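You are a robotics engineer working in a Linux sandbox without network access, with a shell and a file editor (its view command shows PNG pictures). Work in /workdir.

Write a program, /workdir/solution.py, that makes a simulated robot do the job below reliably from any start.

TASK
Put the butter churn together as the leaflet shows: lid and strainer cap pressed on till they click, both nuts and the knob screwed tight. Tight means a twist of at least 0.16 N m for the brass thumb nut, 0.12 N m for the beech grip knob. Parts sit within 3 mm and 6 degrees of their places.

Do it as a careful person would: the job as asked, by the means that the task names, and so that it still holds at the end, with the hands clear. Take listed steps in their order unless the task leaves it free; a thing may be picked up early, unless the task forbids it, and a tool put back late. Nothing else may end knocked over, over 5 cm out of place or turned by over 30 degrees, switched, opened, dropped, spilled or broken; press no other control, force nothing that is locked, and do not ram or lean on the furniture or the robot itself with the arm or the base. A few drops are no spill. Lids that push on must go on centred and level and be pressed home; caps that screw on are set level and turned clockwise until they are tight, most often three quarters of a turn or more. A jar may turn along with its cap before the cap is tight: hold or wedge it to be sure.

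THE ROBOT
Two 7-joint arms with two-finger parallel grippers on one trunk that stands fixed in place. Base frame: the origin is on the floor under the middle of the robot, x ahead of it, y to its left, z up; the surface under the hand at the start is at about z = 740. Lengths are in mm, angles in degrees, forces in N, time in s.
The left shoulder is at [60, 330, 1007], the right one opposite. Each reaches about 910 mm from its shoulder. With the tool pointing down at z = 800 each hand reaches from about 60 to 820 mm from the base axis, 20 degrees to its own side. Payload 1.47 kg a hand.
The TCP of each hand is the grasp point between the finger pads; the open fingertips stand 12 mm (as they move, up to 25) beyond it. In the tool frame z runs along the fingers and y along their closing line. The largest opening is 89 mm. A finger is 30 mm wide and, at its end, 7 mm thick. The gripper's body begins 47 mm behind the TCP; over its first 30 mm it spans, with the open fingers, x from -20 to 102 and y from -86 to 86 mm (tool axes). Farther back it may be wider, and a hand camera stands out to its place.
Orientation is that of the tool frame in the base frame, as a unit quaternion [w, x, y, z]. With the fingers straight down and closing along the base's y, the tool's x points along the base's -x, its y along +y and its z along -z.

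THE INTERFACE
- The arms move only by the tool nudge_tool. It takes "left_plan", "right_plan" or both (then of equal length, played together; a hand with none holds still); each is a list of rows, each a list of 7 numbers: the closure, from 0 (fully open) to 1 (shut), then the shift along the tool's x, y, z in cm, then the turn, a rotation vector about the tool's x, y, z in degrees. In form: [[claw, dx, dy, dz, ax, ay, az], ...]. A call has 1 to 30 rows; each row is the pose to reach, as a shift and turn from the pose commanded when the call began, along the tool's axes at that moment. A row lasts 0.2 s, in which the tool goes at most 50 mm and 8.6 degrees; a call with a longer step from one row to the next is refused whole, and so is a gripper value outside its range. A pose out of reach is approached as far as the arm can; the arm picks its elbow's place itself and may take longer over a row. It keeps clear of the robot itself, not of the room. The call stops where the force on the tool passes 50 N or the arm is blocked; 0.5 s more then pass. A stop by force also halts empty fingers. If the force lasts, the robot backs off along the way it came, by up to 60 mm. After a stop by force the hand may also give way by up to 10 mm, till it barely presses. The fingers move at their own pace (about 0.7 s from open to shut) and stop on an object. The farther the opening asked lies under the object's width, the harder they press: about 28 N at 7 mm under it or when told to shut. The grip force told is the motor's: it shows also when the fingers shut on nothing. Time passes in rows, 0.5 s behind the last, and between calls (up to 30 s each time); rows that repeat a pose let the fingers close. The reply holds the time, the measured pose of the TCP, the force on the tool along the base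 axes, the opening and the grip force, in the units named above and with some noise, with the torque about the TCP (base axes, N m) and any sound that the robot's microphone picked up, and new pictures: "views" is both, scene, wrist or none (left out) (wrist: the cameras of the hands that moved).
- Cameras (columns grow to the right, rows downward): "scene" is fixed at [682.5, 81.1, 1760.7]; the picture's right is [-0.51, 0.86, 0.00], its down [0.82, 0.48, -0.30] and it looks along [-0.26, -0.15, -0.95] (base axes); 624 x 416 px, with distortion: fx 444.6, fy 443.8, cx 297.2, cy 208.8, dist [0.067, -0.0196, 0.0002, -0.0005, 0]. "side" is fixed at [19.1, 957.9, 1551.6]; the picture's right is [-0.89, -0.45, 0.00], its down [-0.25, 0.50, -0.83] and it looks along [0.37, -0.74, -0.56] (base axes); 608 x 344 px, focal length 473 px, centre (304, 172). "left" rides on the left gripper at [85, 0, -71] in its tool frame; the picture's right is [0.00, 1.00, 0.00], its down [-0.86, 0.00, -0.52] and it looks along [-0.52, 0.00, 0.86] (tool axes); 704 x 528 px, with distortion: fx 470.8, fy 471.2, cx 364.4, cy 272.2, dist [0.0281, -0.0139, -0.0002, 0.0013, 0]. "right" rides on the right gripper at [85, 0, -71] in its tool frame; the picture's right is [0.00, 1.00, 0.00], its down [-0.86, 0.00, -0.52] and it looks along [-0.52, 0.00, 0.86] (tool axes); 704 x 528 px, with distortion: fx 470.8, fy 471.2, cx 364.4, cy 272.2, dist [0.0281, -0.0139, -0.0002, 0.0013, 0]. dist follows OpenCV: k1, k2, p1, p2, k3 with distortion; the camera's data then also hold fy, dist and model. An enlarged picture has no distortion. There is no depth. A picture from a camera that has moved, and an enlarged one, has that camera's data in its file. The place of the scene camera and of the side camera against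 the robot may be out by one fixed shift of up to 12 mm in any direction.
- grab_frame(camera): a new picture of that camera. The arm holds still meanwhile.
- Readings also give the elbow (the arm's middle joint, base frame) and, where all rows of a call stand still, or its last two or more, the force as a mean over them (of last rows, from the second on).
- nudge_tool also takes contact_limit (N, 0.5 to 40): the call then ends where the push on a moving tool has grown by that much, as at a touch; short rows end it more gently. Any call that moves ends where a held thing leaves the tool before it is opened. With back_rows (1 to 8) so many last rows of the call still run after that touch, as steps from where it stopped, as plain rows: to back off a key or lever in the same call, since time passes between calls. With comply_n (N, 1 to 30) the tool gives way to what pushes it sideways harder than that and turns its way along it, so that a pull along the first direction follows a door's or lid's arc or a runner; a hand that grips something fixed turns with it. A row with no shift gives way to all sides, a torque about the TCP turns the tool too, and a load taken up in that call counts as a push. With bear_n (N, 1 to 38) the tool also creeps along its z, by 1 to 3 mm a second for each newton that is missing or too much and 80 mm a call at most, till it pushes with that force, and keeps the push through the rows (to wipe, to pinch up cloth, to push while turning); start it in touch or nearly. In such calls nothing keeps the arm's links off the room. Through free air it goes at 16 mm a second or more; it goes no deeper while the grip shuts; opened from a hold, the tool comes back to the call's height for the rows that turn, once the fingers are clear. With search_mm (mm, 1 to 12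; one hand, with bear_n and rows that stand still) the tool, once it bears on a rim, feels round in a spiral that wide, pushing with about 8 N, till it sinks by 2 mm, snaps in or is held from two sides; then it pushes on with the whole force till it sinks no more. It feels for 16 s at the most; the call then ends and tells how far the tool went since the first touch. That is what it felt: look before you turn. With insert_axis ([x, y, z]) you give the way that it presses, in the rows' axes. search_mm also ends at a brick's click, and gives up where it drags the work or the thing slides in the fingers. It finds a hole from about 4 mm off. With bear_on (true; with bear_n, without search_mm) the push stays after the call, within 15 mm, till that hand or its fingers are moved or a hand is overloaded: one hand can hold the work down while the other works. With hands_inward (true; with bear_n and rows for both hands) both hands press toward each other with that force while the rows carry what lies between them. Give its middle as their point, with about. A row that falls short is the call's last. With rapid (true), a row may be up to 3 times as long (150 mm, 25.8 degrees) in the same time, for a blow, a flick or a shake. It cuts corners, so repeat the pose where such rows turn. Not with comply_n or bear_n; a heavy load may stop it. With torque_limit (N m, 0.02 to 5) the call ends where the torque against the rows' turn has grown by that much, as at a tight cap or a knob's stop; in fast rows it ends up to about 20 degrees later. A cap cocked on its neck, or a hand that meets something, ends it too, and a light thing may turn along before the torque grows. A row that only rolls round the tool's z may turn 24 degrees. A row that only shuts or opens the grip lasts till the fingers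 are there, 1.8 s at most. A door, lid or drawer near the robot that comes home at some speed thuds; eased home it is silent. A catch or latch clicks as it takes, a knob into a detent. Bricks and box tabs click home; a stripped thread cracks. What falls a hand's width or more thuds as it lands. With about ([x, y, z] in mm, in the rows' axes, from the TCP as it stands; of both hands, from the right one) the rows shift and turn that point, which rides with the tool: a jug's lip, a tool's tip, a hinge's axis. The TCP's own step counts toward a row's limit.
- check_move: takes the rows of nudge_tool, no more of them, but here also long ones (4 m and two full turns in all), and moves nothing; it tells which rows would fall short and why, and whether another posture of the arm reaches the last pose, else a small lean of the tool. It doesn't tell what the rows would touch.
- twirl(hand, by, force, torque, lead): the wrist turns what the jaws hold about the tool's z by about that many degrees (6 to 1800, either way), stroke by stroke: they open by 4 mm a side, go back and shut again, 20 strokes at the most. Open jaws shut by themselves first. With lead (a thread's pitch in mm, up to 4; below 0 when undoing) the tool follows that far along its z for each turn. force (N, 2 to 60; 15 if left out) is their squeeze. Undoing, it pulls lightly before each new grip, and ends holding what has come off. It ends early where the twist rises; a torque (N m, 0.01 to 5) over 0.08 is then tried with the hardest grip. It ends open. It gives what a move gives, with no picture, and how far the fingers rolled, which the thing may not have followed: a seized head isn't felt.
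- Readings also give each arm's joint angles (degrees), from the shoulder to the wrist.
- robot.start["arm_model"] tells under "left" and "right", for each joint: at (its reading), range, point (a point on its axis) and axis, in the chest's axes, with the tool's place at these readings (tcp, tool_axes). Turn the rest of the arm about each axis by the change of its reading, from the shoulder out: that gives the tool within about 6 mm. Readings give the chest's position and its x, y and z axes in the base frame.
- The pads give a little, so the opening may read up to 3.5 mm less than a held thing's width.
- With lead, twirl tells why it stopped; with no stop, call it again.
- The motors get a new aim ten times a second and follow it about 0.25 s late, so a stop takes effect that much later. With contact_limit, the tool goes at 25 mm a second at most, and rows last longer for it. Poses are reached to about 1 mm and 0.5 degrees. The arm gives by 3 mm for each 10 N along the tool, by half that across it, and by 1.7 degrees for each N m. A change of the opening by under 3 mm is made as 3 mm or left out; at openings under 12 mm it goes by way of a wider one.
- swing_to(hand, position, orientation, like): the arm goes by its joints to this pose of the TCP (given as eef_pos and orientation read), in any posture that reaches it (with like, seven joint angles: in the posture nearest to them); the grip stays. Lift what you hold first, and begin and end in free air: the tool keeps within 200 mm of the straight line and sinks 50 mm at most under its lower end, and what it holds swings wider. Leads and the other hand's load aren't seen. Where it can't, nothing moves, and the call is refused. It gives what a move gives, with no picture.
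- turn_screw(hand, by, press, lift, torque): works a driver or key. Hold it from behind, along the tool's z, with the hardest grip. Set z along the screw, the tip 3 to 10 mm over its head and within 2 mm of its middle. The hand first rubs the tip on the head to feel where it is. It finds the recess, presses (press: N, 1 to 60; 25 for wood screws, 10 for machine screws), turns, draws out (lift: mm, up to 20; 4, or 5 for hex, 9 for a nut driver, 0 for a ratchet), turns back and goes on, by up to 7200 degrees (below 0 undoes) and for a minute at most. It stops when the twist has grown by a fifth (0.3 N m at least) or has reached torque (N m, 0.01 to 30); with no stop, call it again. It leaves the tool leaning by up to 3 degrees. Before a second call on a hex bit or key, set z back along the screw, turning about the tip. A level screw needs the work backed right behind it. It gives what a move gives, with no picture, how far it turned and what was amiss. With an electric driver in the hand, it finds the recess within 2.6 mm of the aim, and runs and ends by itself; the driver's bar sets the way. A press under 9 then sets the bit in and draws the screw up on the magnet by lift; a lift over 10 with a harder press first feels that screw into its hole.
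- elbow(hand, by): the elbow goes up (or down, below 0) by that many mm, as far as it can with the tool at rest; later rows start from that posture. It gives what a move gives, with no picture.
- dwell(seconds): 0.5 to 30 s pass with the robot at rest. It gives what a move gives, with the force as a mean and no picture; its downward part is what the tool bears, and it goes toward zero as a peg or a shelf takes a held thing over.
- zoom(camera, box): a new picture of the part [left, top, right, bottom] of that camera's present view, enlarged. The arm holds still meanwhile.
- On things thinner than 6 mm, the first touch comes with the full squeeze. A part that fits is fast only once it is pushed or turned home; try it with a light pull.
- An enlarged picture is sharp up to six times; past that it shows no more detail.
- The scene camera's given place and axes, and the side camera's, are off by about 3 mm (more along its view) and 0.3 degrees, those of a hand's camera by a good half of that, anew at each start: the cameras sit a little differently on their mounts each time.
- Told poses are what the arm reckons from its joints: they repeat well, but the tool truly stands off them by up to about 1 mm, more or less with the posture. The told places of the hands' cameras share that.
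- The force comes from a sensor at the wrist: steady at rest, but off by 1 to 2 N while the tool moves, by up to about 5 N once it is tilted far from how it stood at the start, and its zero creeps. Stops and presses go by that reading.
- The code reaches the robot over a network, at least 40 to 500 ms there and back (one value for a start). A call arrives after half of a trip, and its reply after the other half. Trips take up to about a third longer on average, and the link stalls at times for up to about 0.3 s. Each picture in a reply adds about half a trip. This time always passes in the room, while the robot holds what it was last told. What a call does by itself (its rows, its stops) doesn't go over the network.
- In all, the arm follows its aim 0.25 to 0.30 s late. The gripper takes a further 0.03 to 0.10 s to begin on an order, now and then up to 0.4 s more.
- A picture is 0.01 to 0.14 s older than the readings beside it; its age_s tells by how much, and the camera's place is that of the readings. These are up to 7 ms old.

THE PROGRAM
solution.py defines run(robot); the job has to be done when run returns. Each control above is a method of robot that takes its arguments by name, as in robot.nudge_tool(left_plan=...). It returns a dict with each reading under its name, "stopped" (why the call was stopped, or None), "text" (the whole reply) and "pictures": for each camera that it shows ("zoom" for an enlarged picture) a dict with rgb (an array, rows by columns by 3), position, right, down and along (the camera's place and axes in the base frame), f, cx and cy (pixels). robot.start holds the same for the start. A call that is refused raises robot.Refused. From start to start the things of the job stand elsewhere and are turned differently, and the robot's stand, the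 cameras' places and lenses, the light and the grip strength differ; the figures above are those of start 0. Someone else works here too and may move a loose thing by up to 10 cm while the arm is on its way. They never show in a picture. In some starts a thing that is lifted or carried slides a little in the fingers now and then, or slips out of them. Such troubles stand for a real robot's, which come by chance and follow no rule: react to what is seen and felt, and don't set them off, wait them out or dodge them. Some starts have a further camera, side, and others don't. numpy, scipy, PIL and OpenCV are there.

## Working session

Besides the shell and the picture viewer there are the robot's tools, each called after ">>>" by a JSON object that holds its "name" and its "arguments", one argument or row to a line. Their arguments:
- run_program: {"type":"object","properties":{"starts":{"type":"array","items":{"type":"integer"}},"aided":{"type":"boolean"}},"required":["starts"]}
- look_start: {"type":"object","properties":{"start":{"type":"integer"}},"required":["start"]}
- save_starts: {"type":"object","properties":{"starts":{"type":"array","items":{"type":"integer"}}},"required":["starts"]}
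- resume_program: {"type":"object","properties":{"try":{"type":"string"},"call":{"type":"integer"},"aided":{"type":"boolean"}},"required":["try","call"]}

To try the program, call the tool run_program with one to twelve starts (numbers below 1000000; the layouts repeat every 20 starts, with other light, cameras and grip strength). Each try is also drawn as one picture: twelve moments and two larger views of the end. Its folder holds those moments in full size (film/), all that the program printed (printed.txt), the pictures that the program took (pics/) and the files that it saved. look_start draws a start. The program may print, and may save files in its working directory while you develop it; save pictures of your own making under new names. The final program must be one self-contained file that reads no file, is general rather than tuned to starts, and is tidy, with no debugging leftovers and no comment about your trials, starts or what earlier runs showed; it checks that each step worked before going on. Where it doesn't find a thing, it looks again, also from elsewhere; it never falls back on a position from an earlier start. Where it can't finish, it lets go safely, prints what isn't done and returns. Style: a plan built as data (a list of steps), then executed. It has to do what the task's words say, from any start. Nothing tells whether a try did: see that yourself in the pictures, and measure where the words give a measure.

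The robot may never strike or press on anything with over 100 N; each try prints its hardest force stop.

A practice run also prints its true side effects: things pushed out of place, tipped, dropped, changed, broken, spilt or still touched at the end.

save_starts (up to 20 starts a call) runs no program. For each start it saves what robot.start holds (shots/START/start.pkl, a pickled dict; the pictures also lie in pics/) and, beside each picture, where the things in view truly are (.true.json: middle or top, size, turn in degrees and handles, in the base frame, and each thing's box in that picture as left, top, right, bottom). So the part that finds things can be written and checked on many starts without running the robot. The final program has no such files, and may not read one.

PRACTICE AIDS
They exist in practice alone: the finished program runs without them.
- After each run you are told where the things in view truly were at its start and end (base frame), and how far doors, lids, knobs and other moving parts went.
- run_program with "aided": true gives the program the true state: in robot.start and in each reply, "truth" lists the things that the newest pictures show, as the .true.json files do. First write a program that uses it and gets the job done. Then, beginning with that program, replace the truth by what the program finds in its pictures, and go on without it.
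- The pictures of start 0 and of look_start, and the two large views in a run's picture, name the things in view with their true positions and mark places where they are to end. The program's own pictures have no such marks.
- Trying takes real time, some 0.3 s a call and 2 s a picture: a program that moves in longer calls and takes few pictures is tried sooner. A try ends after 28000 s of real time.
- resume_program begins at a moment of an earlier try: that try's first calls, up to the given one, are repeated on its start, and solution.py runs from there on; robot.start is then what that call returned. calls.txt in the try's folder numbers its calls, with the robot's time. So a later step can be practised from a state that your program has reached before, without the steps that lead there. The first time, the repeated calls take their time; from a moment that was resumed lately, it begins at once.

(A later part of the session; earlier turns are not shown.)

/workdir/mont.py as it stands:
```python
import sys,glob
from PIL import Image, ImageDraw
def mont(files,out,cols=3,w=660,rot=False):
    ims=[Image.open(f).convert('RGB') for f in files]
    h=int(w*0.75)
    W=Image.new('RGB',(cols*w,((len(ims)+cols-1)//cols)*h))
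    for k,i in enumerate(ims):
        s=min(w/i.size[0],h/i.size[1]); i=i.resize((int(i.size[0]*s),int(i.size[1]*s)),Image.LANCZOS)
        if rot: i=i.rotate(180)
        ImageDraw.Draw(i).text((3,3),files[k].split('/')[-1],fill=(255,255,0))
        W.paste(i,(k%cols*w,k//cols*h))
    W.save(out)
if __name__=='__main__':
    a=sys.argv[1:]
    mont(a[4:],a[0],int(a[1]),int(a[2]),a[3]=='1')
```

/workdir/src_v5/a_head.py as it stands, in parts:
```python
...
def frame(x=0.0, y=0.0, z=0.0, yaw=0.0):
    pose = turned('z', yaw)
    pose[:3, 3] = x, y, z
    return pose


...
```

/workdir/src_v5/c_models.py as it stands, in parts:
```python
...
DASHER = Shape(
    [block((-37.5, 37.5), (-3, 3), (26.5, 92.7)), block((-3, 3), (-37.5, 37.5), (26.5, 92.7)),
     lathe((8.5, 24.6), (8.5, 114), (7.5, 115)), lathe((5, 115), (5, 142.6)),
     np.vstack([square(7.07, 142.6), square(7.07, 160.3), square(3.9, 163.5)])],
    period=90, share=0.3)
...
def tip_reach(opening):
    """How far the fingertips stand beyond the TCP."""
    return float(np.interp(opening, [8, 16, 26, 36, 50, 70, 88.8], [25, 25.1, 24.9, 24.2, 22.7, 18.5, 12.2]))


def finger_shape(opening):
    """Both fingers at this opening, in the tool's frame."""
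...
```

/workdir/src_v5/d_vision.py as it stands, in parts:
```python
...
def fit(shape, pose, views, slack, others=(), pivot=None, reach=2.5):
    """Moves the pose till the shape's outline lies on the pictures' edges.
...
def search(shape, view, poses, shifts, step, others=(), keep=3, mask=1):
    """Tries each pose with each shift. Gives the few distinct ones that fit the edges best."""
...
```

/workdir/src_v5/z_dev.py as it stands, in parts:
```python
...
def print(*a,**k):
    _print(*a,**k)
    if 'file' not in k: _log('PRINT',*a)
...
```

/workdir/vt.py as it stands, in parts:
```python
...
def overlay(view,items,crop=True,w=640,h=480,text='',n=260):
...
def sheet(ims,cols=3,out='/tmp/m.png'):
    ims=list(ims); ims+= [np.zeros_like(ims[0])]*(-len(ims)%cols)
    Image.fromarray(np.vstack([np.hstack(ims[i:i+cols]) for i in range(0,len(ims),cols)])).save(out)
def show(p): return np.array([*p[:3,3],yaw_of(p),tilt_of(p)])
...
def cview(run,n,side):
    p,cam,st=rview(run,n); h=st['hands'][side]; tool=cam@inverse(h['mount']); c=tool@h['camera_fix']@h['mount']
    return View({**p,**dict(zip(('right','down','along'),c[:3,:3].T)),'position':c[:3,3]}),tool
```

```bash
cd /workdir; cat src/z_dev.py; cat pk.py inj.sh
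```

```text
# ================= practice logging (not part of the final program)
import time as _time
np.set_printoptions(precision=1, suppress=True, linewidth=200)
_N={'glass churn jar':JAR,'beech dasher':DASHER,'brass washer':WASHER,'brass pinion':PINION,'crank wheel':WHEEL,'red bearing bar':BAR,'red churn lid':LID,'brass thumb nut':NUT,'white strainer cap':CAP,'beech grip knob':KNOB,'washer rest':REST,'dasher block':BLOCK,'leaflet':LEAFLET}
_S={'n':0,'truth':[],'clock':0,'score':0}
_LOG=open('log.txt','w')
def _log(*a): print('%4d %5.0f'%(_S['n'],_S['clock']),*a,file=_LOG,flush=True)
_print=print
def print(*a,**k):
    _print(*a,**k)
    if 'file' not in k: _log('PRINT',*a)
def _show(p): return None if p is None else np.array([*p[:3,3],yaw_of(p),tilt_of(p)])
def _truth(shape,pose):
    shape={**{id(s):PINION for s in LYING_PINIONS},id(LYING_NUT):NUT,id(UPTURNED_NUT):NUT,id(OPEN_CAP):CAP}.get(id(shape),shape)
    c=[t for t in _S['truth'] if _N.get(t['name']) is shape]
    if not c: return ''
    t=min(c,key=lambda t:norm(np.array(t['centre'][:2])-pose[:2,3]))
    off={id(LID):5.5,id(WHEEL):11.5}.get(id(shape),0); a=np.radians(t['yaw'])
    return 'TRUE %s'%np.array([t['centre'][0]-off*np.cos(a),t['centre'][1]-off*np.sin(a),t['foot_top_z'][0],t['yaw'],t['tilt']])
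_call=Hand.call
_TQ=[]
def _c(self,control,**a):
    r=_call(self,control,**a); _S['n']+=1; _S['clock']=r.get('clock',_S['clock'])
    _TQ.append(r.get(self.side+'_wrist_torque',[0,0,0])[2])
    t=r.get('truth')
    if t and r.get('pictures'): _S['truth']=t['things'] if isinstance(t,dict) else t
    if r.get(self.side+'_gripper_force',0)>5: _S['F']=r[self.side+'_gripper_force']
    extra=[l[:200] for l in r['text'].split('\n') if l.startswith('heard') or 'reach' in l or 'search' in l or 'felt' in l]
    if r['stopped'] and 'held thing' in r['stopped'] and self.load: _log('SLIP',self.load.name,self.stance,control)
    if r['stopped'] or extra or control=='swing_to' or 'search_mm' in a: _log('   ',self.side,control,[k for k in a if 'plan' not in k],(r['stopped'] or '')[:60],extra,self.stance,'F',self.reading('ft_force'),'w',self.opening,'J',self.reading('joint angles').round())
    return r
Hand.call=_c
_bf=best_fit
def best_fit(shape,fits):
    _S['score']=max([f[1] for f in fits],default=0); _S['best']=max(fits,key=lambda f:f[1],default=(None,0))[0]; return _bf(shape,fits)
_sight=Bench.sight
def _s(self,hand,part,guess,*a,**k):
    p=_sight(self,hand,part,guess,*a,**k)
    _log('  sight' if p is not None else '  MISS ',part.name,'%.2f'%_S['score'],_show(_S['best']),'guess',_show(guess),_truth(part.shape,guess)); return p
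Bench.sight=_s
_cg=Job.check_grip
def _g(self,hand):
    g=hand.grip.copy(); part=hand.load
    try: return _cg(self,hand)
    finally:
        b=_S['best']
        if b is not None:
            d=inverse(hand.pose)@b; at=np.array(hand.grasp.at)
            _log('  grip',part.name,'%.2f'%_S['score'],'d',apply(d,at)-apply(g,at),Rotation.from_matrix(d[:3,:3]@g[:3,:3].T).as_rotvec(degrees=True),'at',apply(g,at),'SLID' if not np.allclose(g,hand.grip) else '','w',hand.opening,'F',hand.reading('gripper_force'),_show(b),_truth(part.shape,b))
Job.check_grip=_g
def _wrap(cls,name,after=None):
    f=getattr(cls,name)
    def w(self,*a,**k):
        r=f(self,*a,**k); _log(' ',name,after(self,r,*a)); return r
    setattr(cls,name,w)
_wrap(Hand,'calibrate',lambda s,r:(s.side,r,round(_S['score'],2),s.camera_fix[:3,3]))
_rm=Bench.roomiest
def _rm2(self,*a):
    r=_rm(self,*a); _S.setdefault('rooms',[]).append(round(float(r[1]),1)); return r
Bench.roomiest=_rm2
_cgr=Job.choose_grasp
def _cgr2(self,hand,part):
    _S['rooms']=[]; r=None
    try: r=_cgr(self,hand,part)
    finally: _log('  choose',part.name,'tilt',part.posture.tilt,_S['rooms'],r and r[1])
    return r
Job.choose_grasp=_cgr2
_wrap(Job,'free_spot',lambda s,r,h:(r[0],r[1].tilt,_show(r[2])))
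_wrap(Job,'miss',lambda s,r,h:(h.load.name,(h.pose@h.grip)[:3,3]-s.seat_pose(h.load)[:3,3]))
_do=Job.draw_out
def _do2(self,hand):
    a=hand.stance; w=hand.opening; _do(self,hand); _log('  took',hand.load.name,'w',w,'drawn',(hand.stance-a)[:3].round())
Job.draw_out=_do2
_rec=recognise
def recognise(shape,*a):
    f=_rec(shape,*a); _S.setdefault('rec',[]).append(max([x[1] for x in f],default=0)); return f
_idf=Bench.identify
def _idf2(self,hand,part,place,*a,**k):
    _S['rec']=[]; r=_idf(self,hand,part,place,*a,**k)
    _log('  found' if r else '  none ',part.name,' '.join('%.2f'%x for x in _S['rec']),_show(part.pose if r else place),_truth(part.shape,place) if r else ''); return r
Bench.identify=_idf2
_wrap(Job,'lower_onto',lambda s,r,h,p:(p.name,r,'off',(h.pose@h.grip)[:3,3]-s.seat_pose(p)[:3,3],h.stance,h.reading('ft_force')))
_wrap(Job,'tighten',lambda s,r,h,*a:(round(float(r),2),'F',_S.get('F'),' '.join('%d'%(100*q) for q in _TQ[-24:])))
_wrap(Job,'hold_churn',lambda s,r,h:(h.opening,h.reading('ft_force'),h.reading('joint angles').round()))
_go=Hand.go
def _gg(self,goal,*a,**k):
    _S['depth']=_S.get('depth',0)+1
    if _S['depth']>1: _log('   SHORT',self.side,'goal',goal,'at',self.stance,'J',self.reading('joint angles').round(),self.readings['text'][:150].replace('\n',' | '))
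    try: return _go(self,goal,*a,**k)
    finally: _S['depth']-=1
Hand.go=_gg
import pickle as _pk, glob as _gl
def _save(job,index):
    st={'index':index,'n':_S['n'],'parts':{k:(p.pose,p.mounted,p.clicks,p.postures.index(p.posture),p.fallen) for k,p in job.parts.items()},
        'hands':{k:{a:(getattr(h,a) if a!='load' else h.load and h.load.name) for a in ('closure','drift','camera_fix','yaw_offset','mount','lens_pose','load','grip','clicks')} for k,h in job.hands.items()},
        'lens':{k:h.lens and (h.lens.eye,h.lens.matrix,h.lens.focal,h.lens.size) for k,h in job.hands.items()},'readings':{k:v for k,v in job.hands['left'].readings.items() if k.startswith(('left_','right_'))}}
    _pk.dump(st,open('state_%04d.pkl'%_S['n'],'wb'))
def _step(f,index):
    def w(self,*a):
        _log('STEP',f.__name__,a); _save(self,index); return f(self,*a)
    w.__name__=f.__name__; return w
PLAN[:]=[(_step(s[0],i),*s[1:]) for i,s in enumerate(PLAN) if not(_FAST and s[0].__name__=='screw_tight') and (not _STATE or i>=_STATE['index'])]
if _STATE:
    _init=Bench.__init__
    def _i(self,robot):
        robot.start={**_STATE['readings'],**robot.start}
        _init(self,robot); _S['n']=_STATE['n']
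        for k,(pose,m,c,*x) in _STATE['parts'].items():
            p=self.parts[k]; p.pose,p.mounted,p.clicks=pose,m,c
            if x: p.posture,p.fallen=p.postures[x[0]],x[1]
        for k,d in _STATE['hands'].items():
            h=self.hands[k]; h.__dict__.update(d); h.load=h.load and self.parts[h.load]
            if _STATE['lens'][k]:
                h.lens=View.__new__(View); h.lens.eye,h.lens.matrix,h.lens.focal,h.lens.size=_STATE['lens'][k]
    Bench.__init__=_i
import sys,glob,re
# pk.py RUN call call ... -> picture files of these calls
def pic(run,n):
    d=glob.glob('/workdir/runs/%s*'%run)[0]
    calls=[l.split() for l in open(d+'/calls.txt')]
    k=sum(1 for c in calls if c[0].isdigit() and int(c[0])<=n and c[3] in('zoom','grab_frame'))
    fs=[f for f in sorted(glob.glob(d+'/pics/*.png'),key=lambda f:int(f.split('/')[-1].split('_')[0])) if not f.split('/')[-1].startswith('000')]
    return fs[k-1]
if __name__=='__main__':
    a=sys.argv[1:]; run=None
    for x in a:
        if '_' in x: run=x
        else: print(pic(run,int(x)))
#!/bin/bash
# inj.sh 'python lines'
./build.sh fast $2; echo "_ROWS={};_LEANS={}" >> solution.py; echo "$1" >> solution.py; cat exp22.py >> solution.py; python3 -m py_compile solution.py
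```

```bash
cd /workdir; ./lr 059_start208 36 125 220; ./lr 059_start208 541 547 220; ./lr 059_start208 600 660 220; cat runs/059_start208/printed.txt | head -40; ls runs/059_start208/film; grep -v "^[0-9]* .*zoom" runs/059_start208/calls.txt | sed -n 1,5p
```

```text
 36 73 STEP put_on ('dasher',)
 36 73 choose dasher tilt 0 [18.0] [430.1 228.1 893.8 162.1]
 40 82 sight dasher 0.74 [430.8 227.2 745.8 82.2] 
 40 82 choose dasher tilt 0 [18.0] [430.8 227.2 893.8 162.2]
 43 88 sight dasher 0.68 [430.7 227.3 747.1 82.1] 
 44 90 took dasher w 10.1 drawn [0. 0.]
 49 99 grip dasher 0.45 d [0. 0.2 3.3] [-0.2 0. -0.1] at [0.6 -0. 23.8] SLID w 9.7 F 28.2 [476.9 32.5 899.9 91.7 0.2] 
 50 99 sight jar 0.41 [477.9 32.1 740.1 1.3] 
 54 113 grip dasher 0.34 d [-0.4 -0.1 1.8] [0.1 -2.6 -0. ] at [0.6 0.2 27.1] SLID w 9.7 F 28.1 [472.2 33.4 748. 90.8 2.8] 
 54 113 miss ('dasher', ([-5.6, 1.3, -0.1]))
 55 116 lower_onto ('dasher', False, 'off', ([-6.3, 2.1, 45. ]), ([477.6, 33.2, 944.8, 171.2, -0.4]), ([0.3, 0.2, -1.5]))
 57 118 grip dasher 0.37 d [0.9 -0. -5.8] [-0. 3.2 -0. ] at [0.2 0.1 28.8] SLID w 9.7 F 27.8 [485. 30.3 908.9 91.3 3.1] 
 58 118 sight jar 0.42 [477.7 32.1 739.7 1.4] 
 62 132 grip dasher 0.34 d [-0.3 -0.2 5.2] [0.1 -3. -0. ] at [1.1 0.1 23. ] SLID w 9.7 F 28.0 [472.4 32.9 748.6 91.2 2.8] 
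 62 132 miss ('dasher', ([-5.3, 0.8, 0.9]))
 63 135 lower_onto ('dasher', False, 'off', ([-6.3, 1. , 45. ]), ([477.3, 32.5, 943.8, 171.6, -0.7]), ([0.1, 0.2, -1.4]))
 63 135 PRINT Trouble: the dasher does not go onto its seat.
 71 150 found jar 0.42 [476.4 32.4 740. 1.7] 
 72 150 found block 0.77 [430. 227.8 739.5 62.1] 
 73 150 found lid 0.62 [595.3 193.4 739.9 -79.9] 
 74 150 found knob 0.82 [584.8 320.7 740.4 2.] 
 75 150 found strainer cap 0.64 [533.6 294.9 740.5 1.1] 
 75 150 STEP put_on ('dasher',)
 79 163 grip dasher 0.41 d [0.5 0.1 0.4] [-0.3 2.4 -0.1] at [0.8 -0.1 28.2] SLID w 9.7 F 27.6 [480.9 29.2 903. 92. 2.3] 
 92 194 found jar 0.39 [477.2 32.3 740.1 2.1] 
 93 194 found block 0.58 [428.8 228.1 739.1 62.1] 
 94 194 found lid 0.78 [596.7 193. 740.2 -80.1] 
 95 194 found knob 0.86 [586.6 320.1 740.6 2.] 
 96 194 found strainer cap 0.98 [535.6 294.4 740.6 0.9] 
 99 194 sight jar 0.42 [477.2 32.2 739.9 2.] 
 100 194 sight dasher 0.77 [477.2 31.9 746.9 4.6 0.4] 
 101 210 STEP put_on ('lid',)
 101 210 choose lid tilt 0 [18.0] [605.9 140.7 807.6 189.9]
 104 214 sight lid 0.80 [596. 193.5 740.5 -80.3] 
 104 214 choose lid tilt 0 [18.0] [605. 141.2 807.9 189.7]
 107 221 sight lid 0.76 [596. 193.6 740.5 -80.2] 
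 108 223 took lid w 25.9 drawn [0. 0.]
 113 232 grip lid 0.91 d [0. 0. -0.5] [0. 0.2 0.1] at [-0.2 0. 24.6] w 25.9 F 27.9 [477.4 151.5 953.1 -88.1 0.1] 
 114 232 sight jar 0.43 [477.3 32.3 740.5 1.5] 
 119 247 grip lid 0.88 d [0. -0. -0.4] [0.1 0.2 0.1] at [-0.2 0. 24.6] w 25.9 F 27.6 [477.6 32.5 872.3 -88.7 0.2] 
 119 247 miss ('lid', ([0. , 0. , 1.3]))
 119 247 lower_onto ('lid', True, 'off', ([0. , 0. , 1.3]), ([478.9, -20.7, 938.9, 181.4, -0.1]), ([-0.5, 0.1, -2. ]))
 123 254 sight lid 0.84 [477.4 32.1 872.1 -88.4 0.2] 
 124 256 STEP press_home ('lid', 16, 19.5, 360)
 541 1138 STEP put_on ('knob',)
 541 1138 choose knob tilt 0 [18.0] [586.6 320.1 796.2 152.]
 546 1149 MISS knob 0.05 [580.7 313.9 740.6 1.9] 
 600 1225 none knob 0.16 [305.4 -122.4 740.] 
 601 1225 none knob 0.13 [338.1 -512.7 739.9 -0.2] 
 602 1225 none knob 0.16 [305.3 -4.9 740. 0.1] 
 602 1225 PRINT Trouble: the knob is not found.
 607 1238 found lid 0.83 [479.3 31.3 871.3 -87.7] 
 608 1238 found block 0.59 [430.9 227.2 739.1 62.1] 
 609 1238 MISS knob 0.11 [489.8 65.5 894.8 -87.7 0.3] 
 610 1238 found knob 0.24 0.76 [682.3 335.3 749.1 -168.6 80. ] 
 610 1238 STEP put_on ('knob',)
 610 1238 choose knob tilt 80 [18.0] [633.8 325.5 770.1 11.4 -25. ]
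 614 1256 found knob 0.11 0.70 0.76 0.76 0.76 0.76 [679.8 336.6 748.9 -168.7 80. ] 
 614 1256 choose knob tilt 80 [18.0] [631.3 326.9 769.9 11.3 -25. ]
 617 1265 took knob w 29.5 drawn [0. 0.]
 619 1270 free_spot (([620.1, 352.1, 791.8, 90. , 54.9]), 0, ([620. , 340. , 740. , -89.8,]))
 625 1286 choose knob tilt 0 [18.0] [620. 340. 795.6 240.2]
 631 1299 found knob 0.86 0.22 [620.2 339.3 740.7 -88.5] 
 631 1299 choose knob tilt 0 [18.0] [620.2 339.3 796.3 241.5]
 634 1305 sight knob 0.74 [620.2 339.5 741.2 -88.7] 
 635 1308 took knob w 29.5 drawn [0. 0.]
 640 1317 grip knob 0.78 d [0.2 0.1 0.3] [-0.1 0.1] at [-0.1 0. 24.1] w 29.5 F 28.2 [490.4 65.6 945.1 -57.5 0.2] 
 641 1317 sight lid 0.91 [479. 31.9 871.4 -88.] 
 645 1326 grip knob 0.81 d [0.2 0.1 0.3] [-0.1 0.1] at [-0.1 0. 24.1] w 29.5 F 27.4 [489.6 67.1 893.6 -58. 0.1] 
 645 1326 miss ('knob', ([-0.4, 0.4, 6.5]))
 645 1326 lower_onto ('knob', True, 'off', ([-0.4, 0.4, 6.5]), ([489.5, 67.1, 949.1, 272.3, -0.4]), ([-0.9, 0.5, 0.3]))
 649 1332 sight lid 0.91 [478.9 32.8 871.3 -87.9] 
 650 1332 sight knob 0.84 [489.7 67.4 893.8 -57.6 0.1] 
 651 1335 STEP screw_tight ('knob', Screw(width=29.6, height=41, deeper=0, twist=0.12))
 658 1350 sight lid 0.78 [479.4 33.4 871.7 -88.3] 
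Trouble: the dasher does not go onto its seat.
Trouble: the crank wheel slipped out of the fingers.
Trouble: the second nut slipped out of the fingers.
Trouble: the knob is not found.
The churn is put together.
00_0s.png
01_57s.png
02_95s.png
03_162s.png
04_251s.png
05_347s.png
06_540s.png
07_708s.png
08_873s.png
09_1079s.png
10_1263s.png
11_1531s.png
1 5.3 s nudge_tool
2 6.8 s nudge_tool
3 8.3 s nudge_tool
4 13.7 s nudge_tool
5 15.2 s nudge_tool
```

View /workdir/runs/059_start208/film.png

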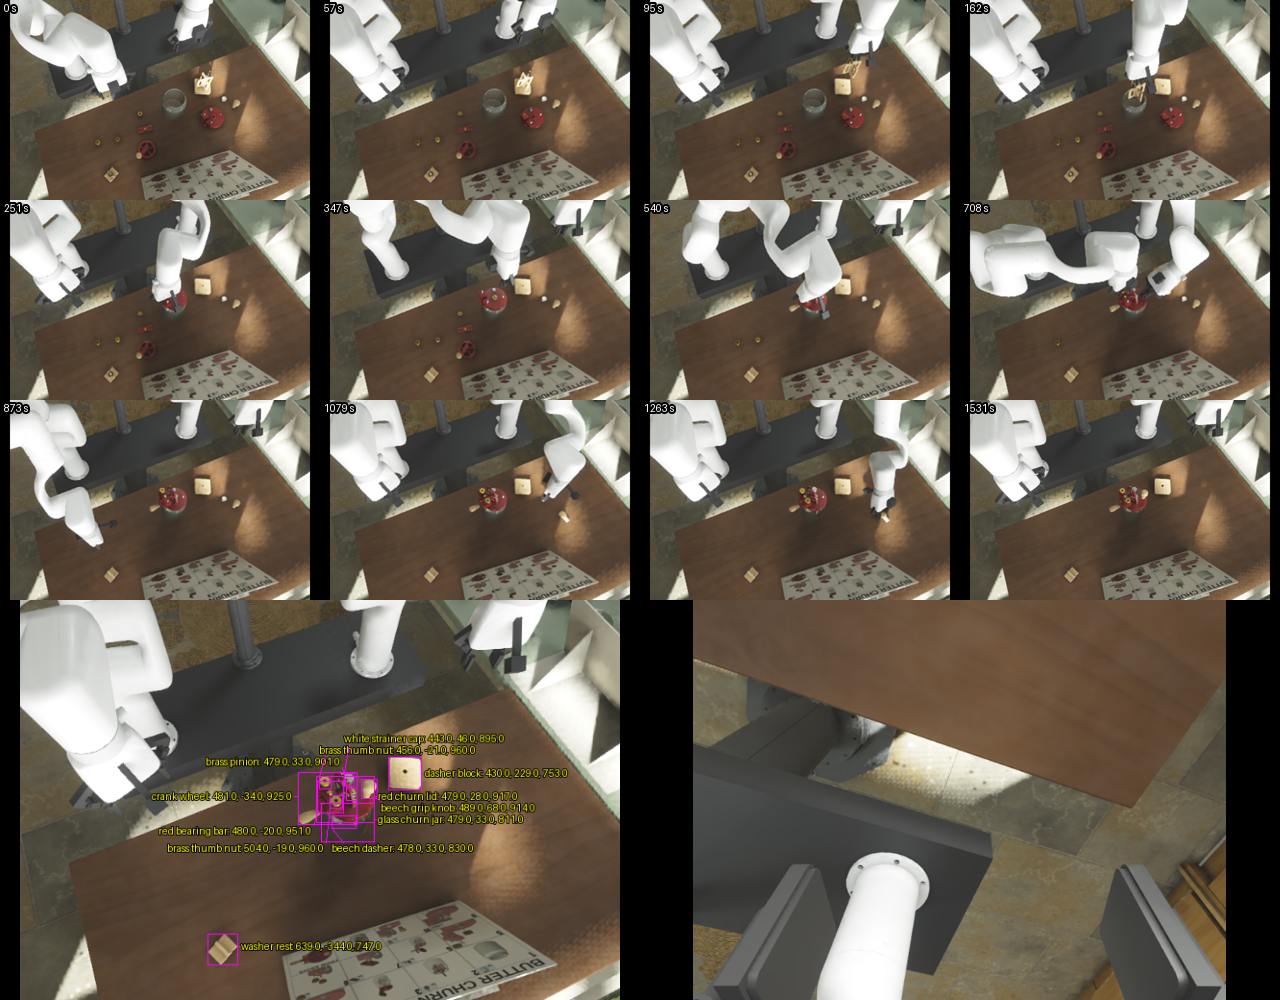

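```bash
cd /workdir; ./lg 059_start208 260 | awk '$1>=425 && $1<=515'; sed -n 495,512p runs/059_start208/calls.txt; python3 - <<'E'
from PIL import Image
ims=[Image.open(f'/workdir/runs/059_start208/film/{n}') for n in ('08_873s.png','09_1079s.png')]
print(ims[0].size)
w,h=ims[0].size
o=Image.new('RGB',(1200,600))
for i,im in enumerate(ims):
    o.paste(im.crop((int(w*.6),int(h*.25),int(w*.6)+int(h*.5),int(h*.75))).resize((600,600),Image.LANCZOS),(600*i,0))
o.save('/tmp/k.png')
E
```

```text
 426 889 grip second nut 1.01 d [-0. 0.1 -0.2] [0. -0.1 0. ] at [0.3 0. 25. ] w 22.3 F 27.8 [503.9 -21.7 1006.6 1.2 0.2] 
 427 889 sight lid 0.79 [478.7 32.2 869.6 -88.8 0. ] 
 430 897 right ['contact_limit'] touch[] [503.8 -20.4 986.2 -178.8 -0. ] F [-0.4 0.5 0.9] w 22.3 J [-2. 17. 43. 97. -12. 71. 42.]
 431 897 grip second nut 0.95 d [-0. 0.1 -0.1] [0. -0.1 -0. ] at [0.3 0. 25. ] w 22.3 F 27.6 [504.5 -20.5 957.5 1.2 0.2] 
 431 897 miss ('second nut', ([0.6, -0.1, 5.8]))
 431 897 lower_onto ('second nut', True, 'off', ([0.6, -0.1, 5.8]), ([504.2, -20.5, 986.4, -178.8, -0.1]), ([-0.4, 0.5, 0.9]))
 435 903 sight lid 0.86 [478.8 32.3 869.8 -88.8 0. ] 
 436 903 sight second nut 0.85 [504.3 -20.3 957.3 1.2 0.1] 
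 440 913 STEP screw_tight ('second nut', Screw(width=22.6, height=11.3, deeper=6.5, twist=0.16))
 444 920 sight lid 0.87 [478.2 33. 870.6 -88.5 0. ] 
 447 928 hold_churn (5.8, ([-0.2, -0.6, -0.1]), ([22., 4., -6., 130., 62., 50., 64.]))
 450 933 sight lid 0.66 [479.1 32.2 870.2 -87.8 0. ] 
 451 933 sight second nut 0.84 [504.9 -20.2 958.1 2.2 0.5] 
 484 1038 right ['torque_limit'] the torque grew by the amount [] [505.3 -20.8 988.3 -60.8 0. ] F [-0.4 0.9 0.4] w 22.0 J [-15. 22. 59. 97. -19. 72. -71.]
 492 1053 tighten (0.24, 'F', 27.9, '0 0 -3 2 -1 0 0 -3 1 1 0 -1 -1 -1 0 4 1 1 1 1 2 25 0 1')
 497 1061 sight lid 0.80 [480.1 31.5 870.1 -87.6 0. ] 
 498 1061 sight second nut 0.82 [506.1 -20.8 951.7 2.4 0.1] 
 501 1069 STEP put_on ('strainer cap',)
 501 1069 choose strainer cap tilt 0 [18.0] [535.6 294.4 771.6 210.9 0. ]
 506 1078 sight strainer cap 0.98 [534.8 294.9 740.8 1. 0. ] 
 506 1078 choose strainer cap tilt 0 [18.0] [534.8 294.9 771.8 211. 0. ]
 509 1084 sight strainer cap 0.82 [534.8 294.9 740.8 1. 0. ] 
 510 1086 took strainer cap w 22.7 drawn [0. 0. 0.]
 515 1096 grip strainer cap 0.98 d [0.1 0.1 -0.2] [-0. -0. -0.] at [0.7 -0. 25.2] w 22.7 F 27.7 [444.4 45.8 940.8 92.5 0.3] 
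495 1058.6 s nudge_tool
496 1061.1 s nudge_tool
497 1061.4 s zoom
498 1062.3 s zoom
499 1064.5 s nudge_tool
500 1067.6 s nudge_tool
501 1069.0 s nudge_tool
502 1070.9 s nudge_tool
503 1072.6 s nudge_tool
504 1075.8 s nudge_tool
505 1078.5 s nudge_tool
506 1078.8 s zoom
507 1080.8 s nudge_tool
508 1083.5 s nudge_tool
509 1083.8 s zoom
510 1086.1 s nudge_tool
511 1088.5 s nudge_tool
512 1091.0 s nudge_tool
(640, 400)
```

View /tmp/k.png

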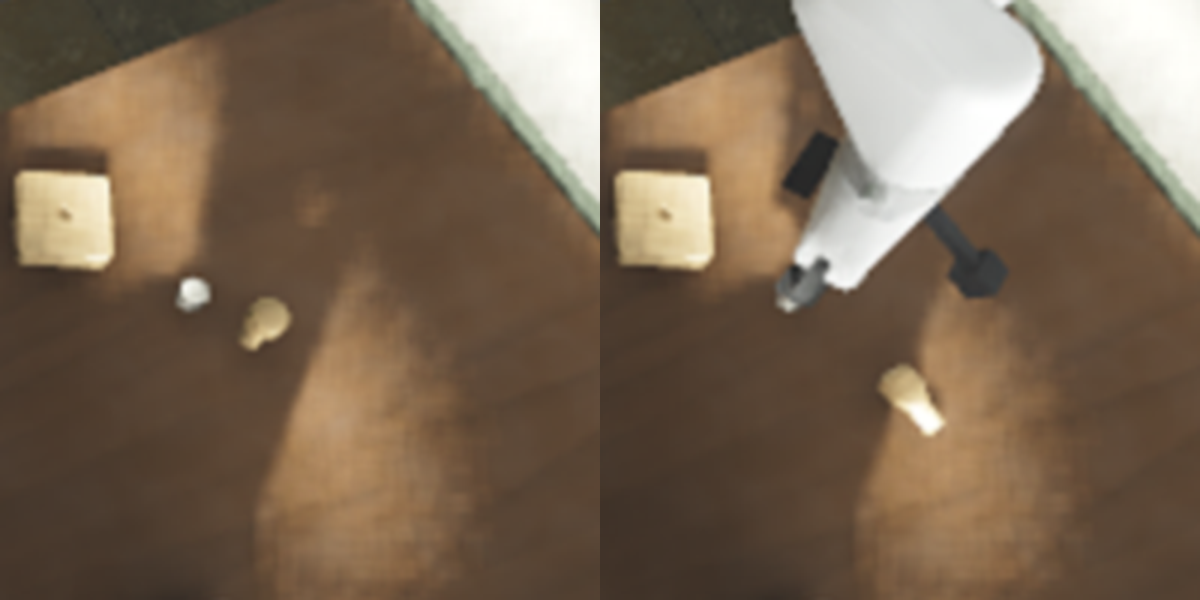

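```bash
cd /workdir; python3 mont.py /tmp/d.png 3 600 0 $(python3 pk.py 059_start208 49 54 57 62 100) $(python3 pk.py 059_start207 54); grep -h "grip dasher" runs/0{45,59}*/log.txt | cut -c1-110
```

```text
  48    83   grip dasher 0.85 d [0.2 0.  0.1] [-0.   0.   0.1] at [-0.6  0.  24.5]  w 6.8 F 28.1 [532.3  12.3 
  53    96   grip dasher 0.77 d [ 0.1 -0.1  0.2] [ 0.3 -0.   0.1] at [-0.6  0.  24.5]  w 6.8 F 28.4 [533.4  12
  50    90   grip dasher 0.86 d [ 0.1  0.  -0. ] [0.1 0.1 0.1] at [ 0.2  0.  23.9]  w 6.8 F 28.0 [522.9  16.1 
  55   104   grip dasher 0.77 d [-0.  -0.  -0.1] [ 0.2 -0.   0.1] at [ 0.2  0.  23.9]  w 6.8 F 27.9 [523.6  18
  52    90   grip dasher 0.88 d [-0.   0.  -0.1] [ 0.   0.1 -0.2] at [ 0.4  0.  25. ]  w 7.2 F 21.8 [509.3  38
  57   103   grip dasher 0.77 d [-0.3 -0.1 -0.2] [ 0.3 -0.5 -0. ] at [ 0.4  0.  25. ] SLID w 6.8 F 22.0 [510.7
  48    84   grip dasher 0.79 d [-0.1  0.  -0.4] [0.  0.  0.3] at [ 0.5  0.  25.1]  w 6.8 F 27.6 [478.9  15.8 
  53    98   grip dasher 0.75 d [-0.1 -0.  -0.4] [ 0.  -0.1  0.1] at [ 0.5  0.  25.1]  w 6.8 F 27.6 [480.   14
  47    75   grip dasher 0.86 d [ 0.   0.1 -0.2] [ 0.   0.1 -0. ] at [ 0.3  0.  23.7]  w 6.9 F 27.7 [462.9  31
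  52    87   grip dasher 0.72 d [-0.1 -0.1 -0.1] [ 0.3 -0.3  0.1] at [ 0.3  0.  23.7] SLID w 6.9 F 28.6 [464.4
  47    71   grip dasher 0.88 d [ 0.1  0.  -0.2] [ 0.   0.1 -0. ] at [ 0.2  0.  25.1]  w 6.8 F 27.5 [520.1 -10
  52    84   grip dasher 0.72 d [-0.2 -0.1 -0.1] [ 0.3 -0.4  0.1] at [ 0.2  0.  25.1] SLID w 6.8 F 27.9 [522.3
  46    71   grip dasher 0.82 d [ 0.1 -0.1 -0. ] [ 0.2  0.1 -0.1] at [ 0.8 -0.  24.5]  w 10.0 F 27.6 [513.5  2
  51    83   grip dasher 0.72 d [ 0.1 -0.1 -0.2] [ 0.2  0.1 -0.2] at [ 0.8 -0.  24.5]  w 10.0 F 27.9 [513.2  2
  49    99   grip dasher 0.45 d [0.  0.2 3.3] [-0.2  0.  -0.1] at [ 0.6 -0.  23.8] SLID w 9.7 F 28.2 [476.9  3
  54   113   grip dasher 0.34 d [-0.4 -0.1  1.8] [ 0.1 -2.6 -0. ] at [ 0.6  0.2 27.1] SLID w 9.7 F 28.1 [472.2
  57   118   grip dasher 0.37 d [ 0.9 -0.  -5.8] [-0.   3.2 -0. ] at [ 0.2  0.1 28.8] SLID w 9.7 F 27.8 [485. 
  62   132   grip dasher 0.34 d [-0.3 -0.2  5.2] [ 0.1 -3.  -0. ] at [ 1.1  0.1 23. ] SLID w 9.7 F 28.0 [472.4
  79   163   grip dasher 0.41 d [0.5 0.1 0.4] [-0.3  2.4 -0.1] at [ 0.8 -0.1 28.2] SLID w 9.7 F 27.6 [480.9  2
  55   101   grip dasher 0.78 d [ 0.1  0.  -0.2] [-0.   0.4  0.2] at [ 0.2  0.  24.9]  w 9.9 F 23.7 [477.7   1
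  60   115   grip dasher 0.34 d [-0.1 -0.1 -0.1] [ 0.1 -0.2  0. ] at [ 0.2  0.  24.9]  w 9.9 F 23.3 [478.1   3
  47    72   grip dasher 0.80 d [-0. -0.  0.] [ 0.  -0.1  0.2] at [ 0.3  0.  24.6]  w 10.0 F 24.4 [489.7  26.1
  52    84   grip dasher 0.67 d [ 0.1 -0.   0. ] [0.2 0.3 0. ] at [ 0.3  0.  24.6]  w 10.0 F 25.0 [491.4  27.4
  49    84   grip dasher 0.75 d [ 0.1 -0.1  0.1] [ 0.2  0.2 -0. ] at [ 0.   0.  25.3]  w 10.1 F 28.3 [531.4  5
  54    97   grip dasher 0.46 d [-0.1  0.2 -0.1] [-0.2 -0.1  0.1] at [ 0.   0.  25.3]  w 10.1 F 27.6 [528.2  5
  52    91   grip dasher 0.77 d [ 0.  -0.1  0. ] [0.  0.  0.4] at [-0.1  0.  24.9]  w 9.9 F 28.5 [492.7 -11.7 
  57   104   grip dasher 0.57 d [-0.1 -0.1 -0.1] [ 0.1 -0.1  0.3] at [-0.1  0.  24.9]  w 9.9 F 28.6 [491.6 -12
```

View /tmp/d.png

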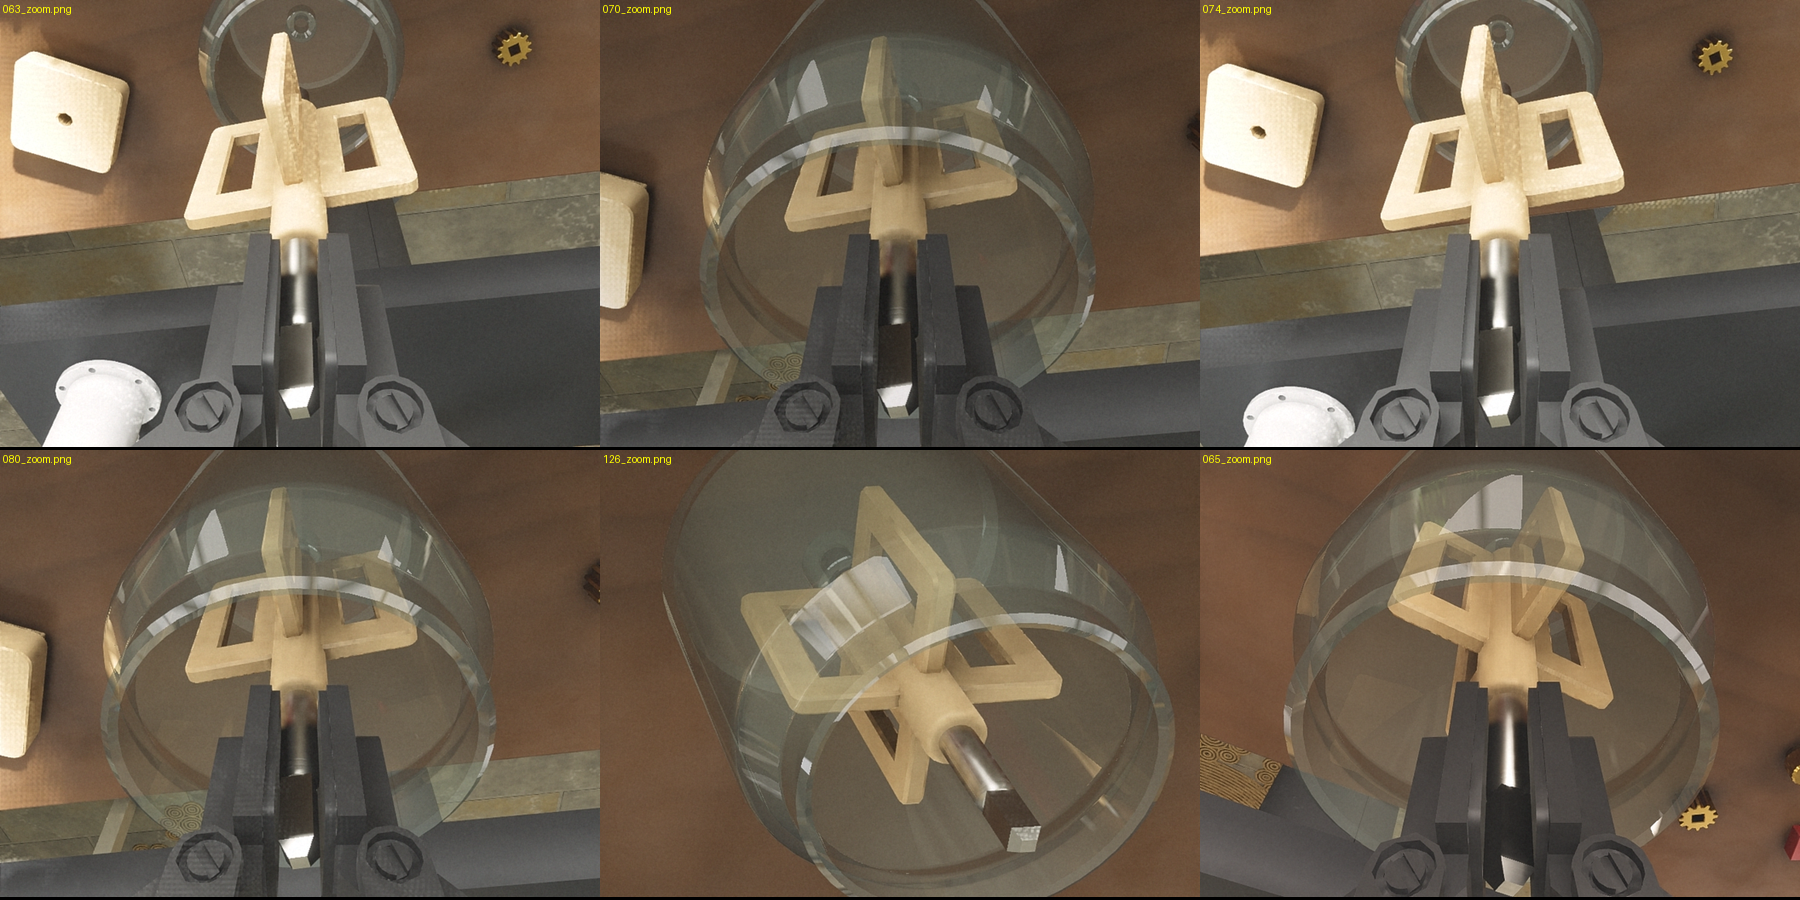

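```bash
cd /workdir; cat vt.py; cat t2.py; cat runs/059_start208/pics/063_zoom.json
```

```text
import json,glob,os,sys,time
exec(''.join(open('/workdir/src/'+f).read() for f in ('a_head.py','b_shape.py','c_models.py','d_vision.py')))
SHAPES={k:globals()[k.upper()] for k in 'jar dasher lid washer pinion wheel bar nut cap knob block rest leaflet'.split()}
np.set_printoptions(precision=2,suppress=True,linewidth=170)
from PIL import Image,ImageDraw
def load(path):
    path=path.replace('.png',''); d=json.load(open(path+'.json'))
    d['rgb']=cv2.imread(path+'.png')[:,:,::-1].copy(); return d
NAMES={'glass churn jar':'jar','beech dasher':'dasher','brass washer':'washer','brass pinion':'pinion','crank wheel':'wheel','red bearing bar':'bar','red churn lid':'lid','brass thumb nut':'nut','white strainer cap':'cap','beech grip knob':'knob','washer rest':'rest','dasher block':'block','leaflet':'leaflet'}
def tpose(t):
    k=NAMES[t['name']]; off={'lid':5.5,'wheel':11.5}.get(k,0); a=np.radians(t['yaw'])
    return k,frame(t['centre'][0]-off*np.cos(a),t['centre'][1]-off*np.sin(a),t['foot_top_z'][0],t['yaw'])
def truths(path):
    d=json.load(open(path.replace('.png','')+'.true.json')); d=d['things'] if isinstance(d,dict) else d
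    return [tpose(t) for t in d if t['name'] in NAMES]
def overlay(view,items,crop=True,w=640,h=480,text='',n=260):
    im=np.clip(view.rgb,0,255).astype(np.uint8); allp=[]
    for it in items:
        shape,pose=it[:2]; others=it[2] if len(it)>2 else ()
        _,px,nr=view.edge_points(shape,pose,n,others); allp.append(px)
    P=np.vstack(allp); P=P[view.shows(P)] if view.shows(P).any() else np.array([[0,0],view.size])
    lo,hi=(P.min(0)-10,P.max(0)+10) if crop else (np.zeros(2),view.size)
    s=min(w/(hi-lo)[0],h/(hi-lo)[1]); c=(lo+hi)/2
    M=np.array([[s,0,w/2-s*c[0]],[0,s,h/2-s*c[1]]]); out=cv2.warpAffine(im,M,(w,h),flags=cv2.INTER_CUBIC)
    for px,col in zip(allp,[(0,255,0),(0,255,255),(255,0,255),(255,255,0)]*9):
        for p in px@M[:,:2].T+M[:,2]:
            if abs(p).max()<5000: cv2.circle(out,(int(p[0]*16),int(p[1]*16)),14,col,-1,cv2.LINE_AA,4)
    cv2.putText(out,text,(4,16),0,0.5,(255,255,0),1,cv2.LINE_AA); return out
def sheet(ims,cols=3,out='/tmp/m.png'):
    ims=list(ims); ims+= [np.zeros_like(ims[0])]*(-len(ims)%cols)
    Image.fromarray(np.vstack([np.hstack(ims[i:i+cols]) for i in range(0,len(ims),cols)])).save(out)
def show(p): return np.array([*p[:3,3],yaw_of(p),tilt_of(p)])
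import pickle
from pk import pic
def rview(run,n):
    """calibrated view and tool pose for call n of a run"""
    d=glob.glob('/workdir/runs/%s*'%run)[0]; st=pickle.load(open(sorted(glob.glob(d+'/state_*.pkl'))[-1],'rb'))
    f=pic(run,n); p=load(f); AX=('right','down','along')
    cam=frame(*p['position']); cam[:3,:3]=Rotation.from_matrix(np.transpose([p[a] for a in AX])).as_matrix()
    side=p.get('of') or p.get('camera')
    return p,cam,st
def cview(run,n,side):
    p,cam,st=rview(run,n); h=st['hands'][side]; tool=cam@inverse(h['mount']); c=tool@h['camera_fix']@h['mount']
    return View({**p,**dict(zip(('right','down','along'),c[:3,:3].T)),'position':c[:3,3]}),tool
exec(open('vt.py').read())
exec(''.join(open('src/'+f).read() for f in ('e_hand.py','f_parts.py','g_job.py')))
class H:
    load=None
    def __init__(s,tool,side): s.tool,s.side=tool,side; s.outward=1 if side=='left' else -1; s.easy_yaw=160.*s.outward
    def in_the_way(s): return [(finger_shape(40),s.tool)]
    reaches=Hand.reaches
def bench(run,n):
    b=Job.__new__(Job); b.parts=make_parts(); b.hands={}
    fs=[f for f in sorted(glob.glob(f'runs/{run}/state_*.pkl')) if int(f[-8:-4])<=n]
    st=pickle.load(open(fs[-1],'rb'))
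    for k,(pose,m,c,*x) in st['parts'].items(): b.parts[k].pose,b.parts[k].mounted=pose,m
    return b
def overviews(run,n,side,k=3):
    return [int(l.split()[0]) for l in open(f'runs/{run}/calls.txt') if l.split()[0].isdigit() and int(l.split()[0])>n+1 and 'grab_frame' in l][:k]
if __name__=='__main__':
  for run,n,name,xy in [('041_start1',119,'washer',(537,-300)),('041_start6',123,'washer',(731,-263)),('041_start4',123,'washer',(586,-174)),('041_start5',119,'washer',(505,-71)),('041_start0',616,'pinion',(356,-202)),
     ('041_start0',890,'first nut',(562,-67)),('041_start2',1319,'second nut',(570,-300)),('041_start4',347,'first nut',(340,-27)),('041_start6',1098,'first nut',(394,-172)),('041_start6',1740,'strainer cap',(511,485)),('041_start6',2163,'knob',(578,196))]:
    b=bench(run,n); part=b.parts[name]; part.lose(); out=[]
    for c in overviews(run,n,part.side):
        v,tool=cview(run,c,part.side); h=H(tool,part.side); t=time.time()
        pl=list(b.places(h,part,v)); d=[round(math.dist(p[:2,3],xy)) for p in pl]
        out.append((c,bool(v.shows(v.project(np.array([*xy,745.])),10)),next((i for i,x in enumerate(d) if x<12),None),round(time.time()-t,1)))
    print(run,name,out)
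{"position": [561.9, 21.1, 1119.7], "right": [-0.1373, -0.9905, -0.0046], "down": [-0.8441, 0.1145, 0.5238], "along": [-0.5183, 0.0758, -0.8519], "f": 573.0, "cx": 350.8, "cy": 215.7, "age_s": 0.044}
```

```bash
cd /workdir; cat > /tmp/t3.py <<'E'
__name__='x'
exec(open('t2.py').read())
import re
ims=[]
for run in ['059_start%d'%k for k in range(207,213)]:
  for l in open(f'runs/{run}/log.txt'):
    if 'grip dasher' not in l: continue
    n=int(l.split()[0]); w=float(re.search(r' w ([\d.]+)',l)[1]); p=[float(x) for x in re.findall(r'\[([^]]*)\]',l)[3].split()]
    v,tool=cview(run,n,'left'); fingers=[(finger_shape(w),tool)]
    pads=tool@frame(z=tip_reach(w)-8)
    top=pads[:3,3]
    best=[]
    for spin in range(-24,25,3):
        pose=frame(*(top[:2]),top[2]-131,p[3]+spin)
        q,s=fit(DASHER,pose,[v],(0.4,0.3,2,0.5,1.5,2.3),fingers,pads,2.5)
        best.append((s,spin,q))
    s,spin,q=max(best,key=lambda b:b[0])
    print(run,n,l.split()[4],np.array(p),'->','%.2f'%s,show(q))
    if run[-3:] in('208','209'): ims.append(overlay(v,[(DASHER,q,fingers)],text=f'{run} {n} {s:.2f}',w=480,h=400))
sheet(ims,4)
E
python3 /tmp/t3.py
```

```text
059_start207 46 0.82 [513.5  25.9 903.   90.2   0.3] -> 0.73 [513.42  25.76 902.29  90.23   0.15]
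059_start207 51 0.72 [513.2  24.7 749.   90.3   0.6] -> 0.68 [513.21  24.64 748.31  90.6    0.61]
059_start208 49 0.45 [476.9  32.5 899.9  91.7   0.2] -> 0.80 [477.83  32.99 899.5   93.7    0.36]
059_start208 54 0.34 [472.2  33.4 748.   90.8   2.8] -> 0.63 [477.55  32.37 749.11  93.23   0.29]
059_start208 57 0.37 [485.   30.3 908.9  91.3   3.1] -> 0.80 [484.05  30.24 904.4   93.65   2.97]
059_start208 62 0.34 [472.4  32.9 748.6  91.2   2.8] -> 0.64 [477.4   32.34 749.13  93.66   0.22]
059_start208 79 0.41 [480.9  29.2 903.   92.    2.3] -> 0.37 [474.62  33.11 905.14  93.56   0.54]
059_start209 55 0.78 [477.7   1.5 903.   90.2   0.5] -> 0.72 [477.93   1.28 902.93  90.04   0.66]
059_start209 60 0.34 [478.1   3.2 748.6  90.3   0.6] -> 0.63 [478.02   3.44 748.36  88.14   0.57]
059_start210 47 0.80 [489.7  26.1 903.5  90.1   0.1] -> 0.75 [489.59  26.14 903.28  89.81   0.07]
059_start210 52 0.67 [491.4  27.4 749.4  90.7   0.4] -> 0.67 [491.34  27.69 749.24  90.26   0.58]
059_start211 49 0.75 [531.4  52.9 903.6  91.2   0.4] -> 0.70 [531.56  52.67 903.73  91.3    0.47]
059_start211 54 0.46 [528.2  53.3 748.4  91.    0.4] -> 0.62 [528.76  53.89 748.28  89.45   0.16]
059_start212 52 0.77 [492.7 -11.7 903.6  89.7   0.1] -> 0.77 [492.94 -11.42 904.17  89.48   0.26]
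059_start212 57 0.57 [491.6 -12.  747.7  89.1   0.2] -> 0.69 [491.57 -11.56 747.91  88.22   0.4 ]
```

```bash
cd /workdir; cat runs/059_start207/printed.txt; ./lg 059_start207 300 | grep -n -B6 -A8 "refused"; grep -h -i "refused" runs/*/printed.txt | sort | uniq -c | sort -rn | head
```

```text
Trouble: swing_to was refused: it found no way there; nothing moved.
The churn is put together.
116- 226 359 right ['contact_limit'] touch[] [490. -28.6 987.1 -180.8 -0.4] F [-0.4 0.2 0.8] w 22.4 J [-25. 24. 71. 100. -24. 74. 52.]
117- 227 359 grip first nut 1.00 d [0.1 0.1 0. ] [0.1 0.1 -0. ] at [-0.7 -0. 25.8] w 22.4 F 27.8 [489.2 -29.1 957.7 29. 0.6] 
118- 227 359 miss ('first nut', ([-1.1, 0.3, 3.2]))
119- 227 359 lower_onto ('first nut', True, 'off', ([-1.1, 0.3, 3.2]), ([490. , -28.9, 987.5, -180.8, -0.5]), ([-0.4, 0.2, 0.8]))
120- 231 364 sight lid 0.87 [514.1 24. 871.1 -90.8 0. ] 
121- 232 364 sight first nut 0.86 [489.3 -28.9 957.8 29.1 0.4] 
122: 236 371 PRINT Trouble: swing_to was refused: it found no way there; nothing moved.
123- 239 378 right swing_to ['hand', 'position', 'orientation', 'like'] [] [391.1 -339.9 1085.1 -160.1 0.2] F [0.1 0.1 0.4] w 31.6 J [37. -34. -28. 124. -15. 87. -6.]
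124- 244 385 found lid 0.65 [512.7 24.8 871.2 -90.2 0. ] 
125- 245 385 found rest 0.71 [615.3 -311.7 740.5 70.3 0. ] 
126- 246 385 found second nut 0.81 [483.4 -202.4 740.2 0.2 0. ] 
127- 246 385 STEP screw_tight ('first nut', Screw(width=22.6, height=11.3, deeper=6.5, twist=0.16))
128- 252 400 sight lid 0.84 [513.6 24.6 870.5 -90.3 0. ] 
129- 255 407 hold_churn (5.7, ([0.4, -0.1, 0.1]), ([26., 11., -11., 121., 61., 54., 64.]))
130- 258 411 sight lid 0.66 [514.7 24.5 870.9 -90.8 0. ] 
     10 Trouble: swing_to was refused: it found no way there; nothing moved.
      4 Trouble nudge_tool was refused: row 1 steps farther than a row can; nothing moved
      4 Refused: row 1 steps farther than a row can; nothing moved
      4 <run_path>.Trouble: nudge_tool was refused: row 1 steps farther than a row can; nothing moved
      4     raise Trouble(f'{control} was refused: {refusal}') from None
      1 Refused: the rows must be a list of 1 to 30 entries
```

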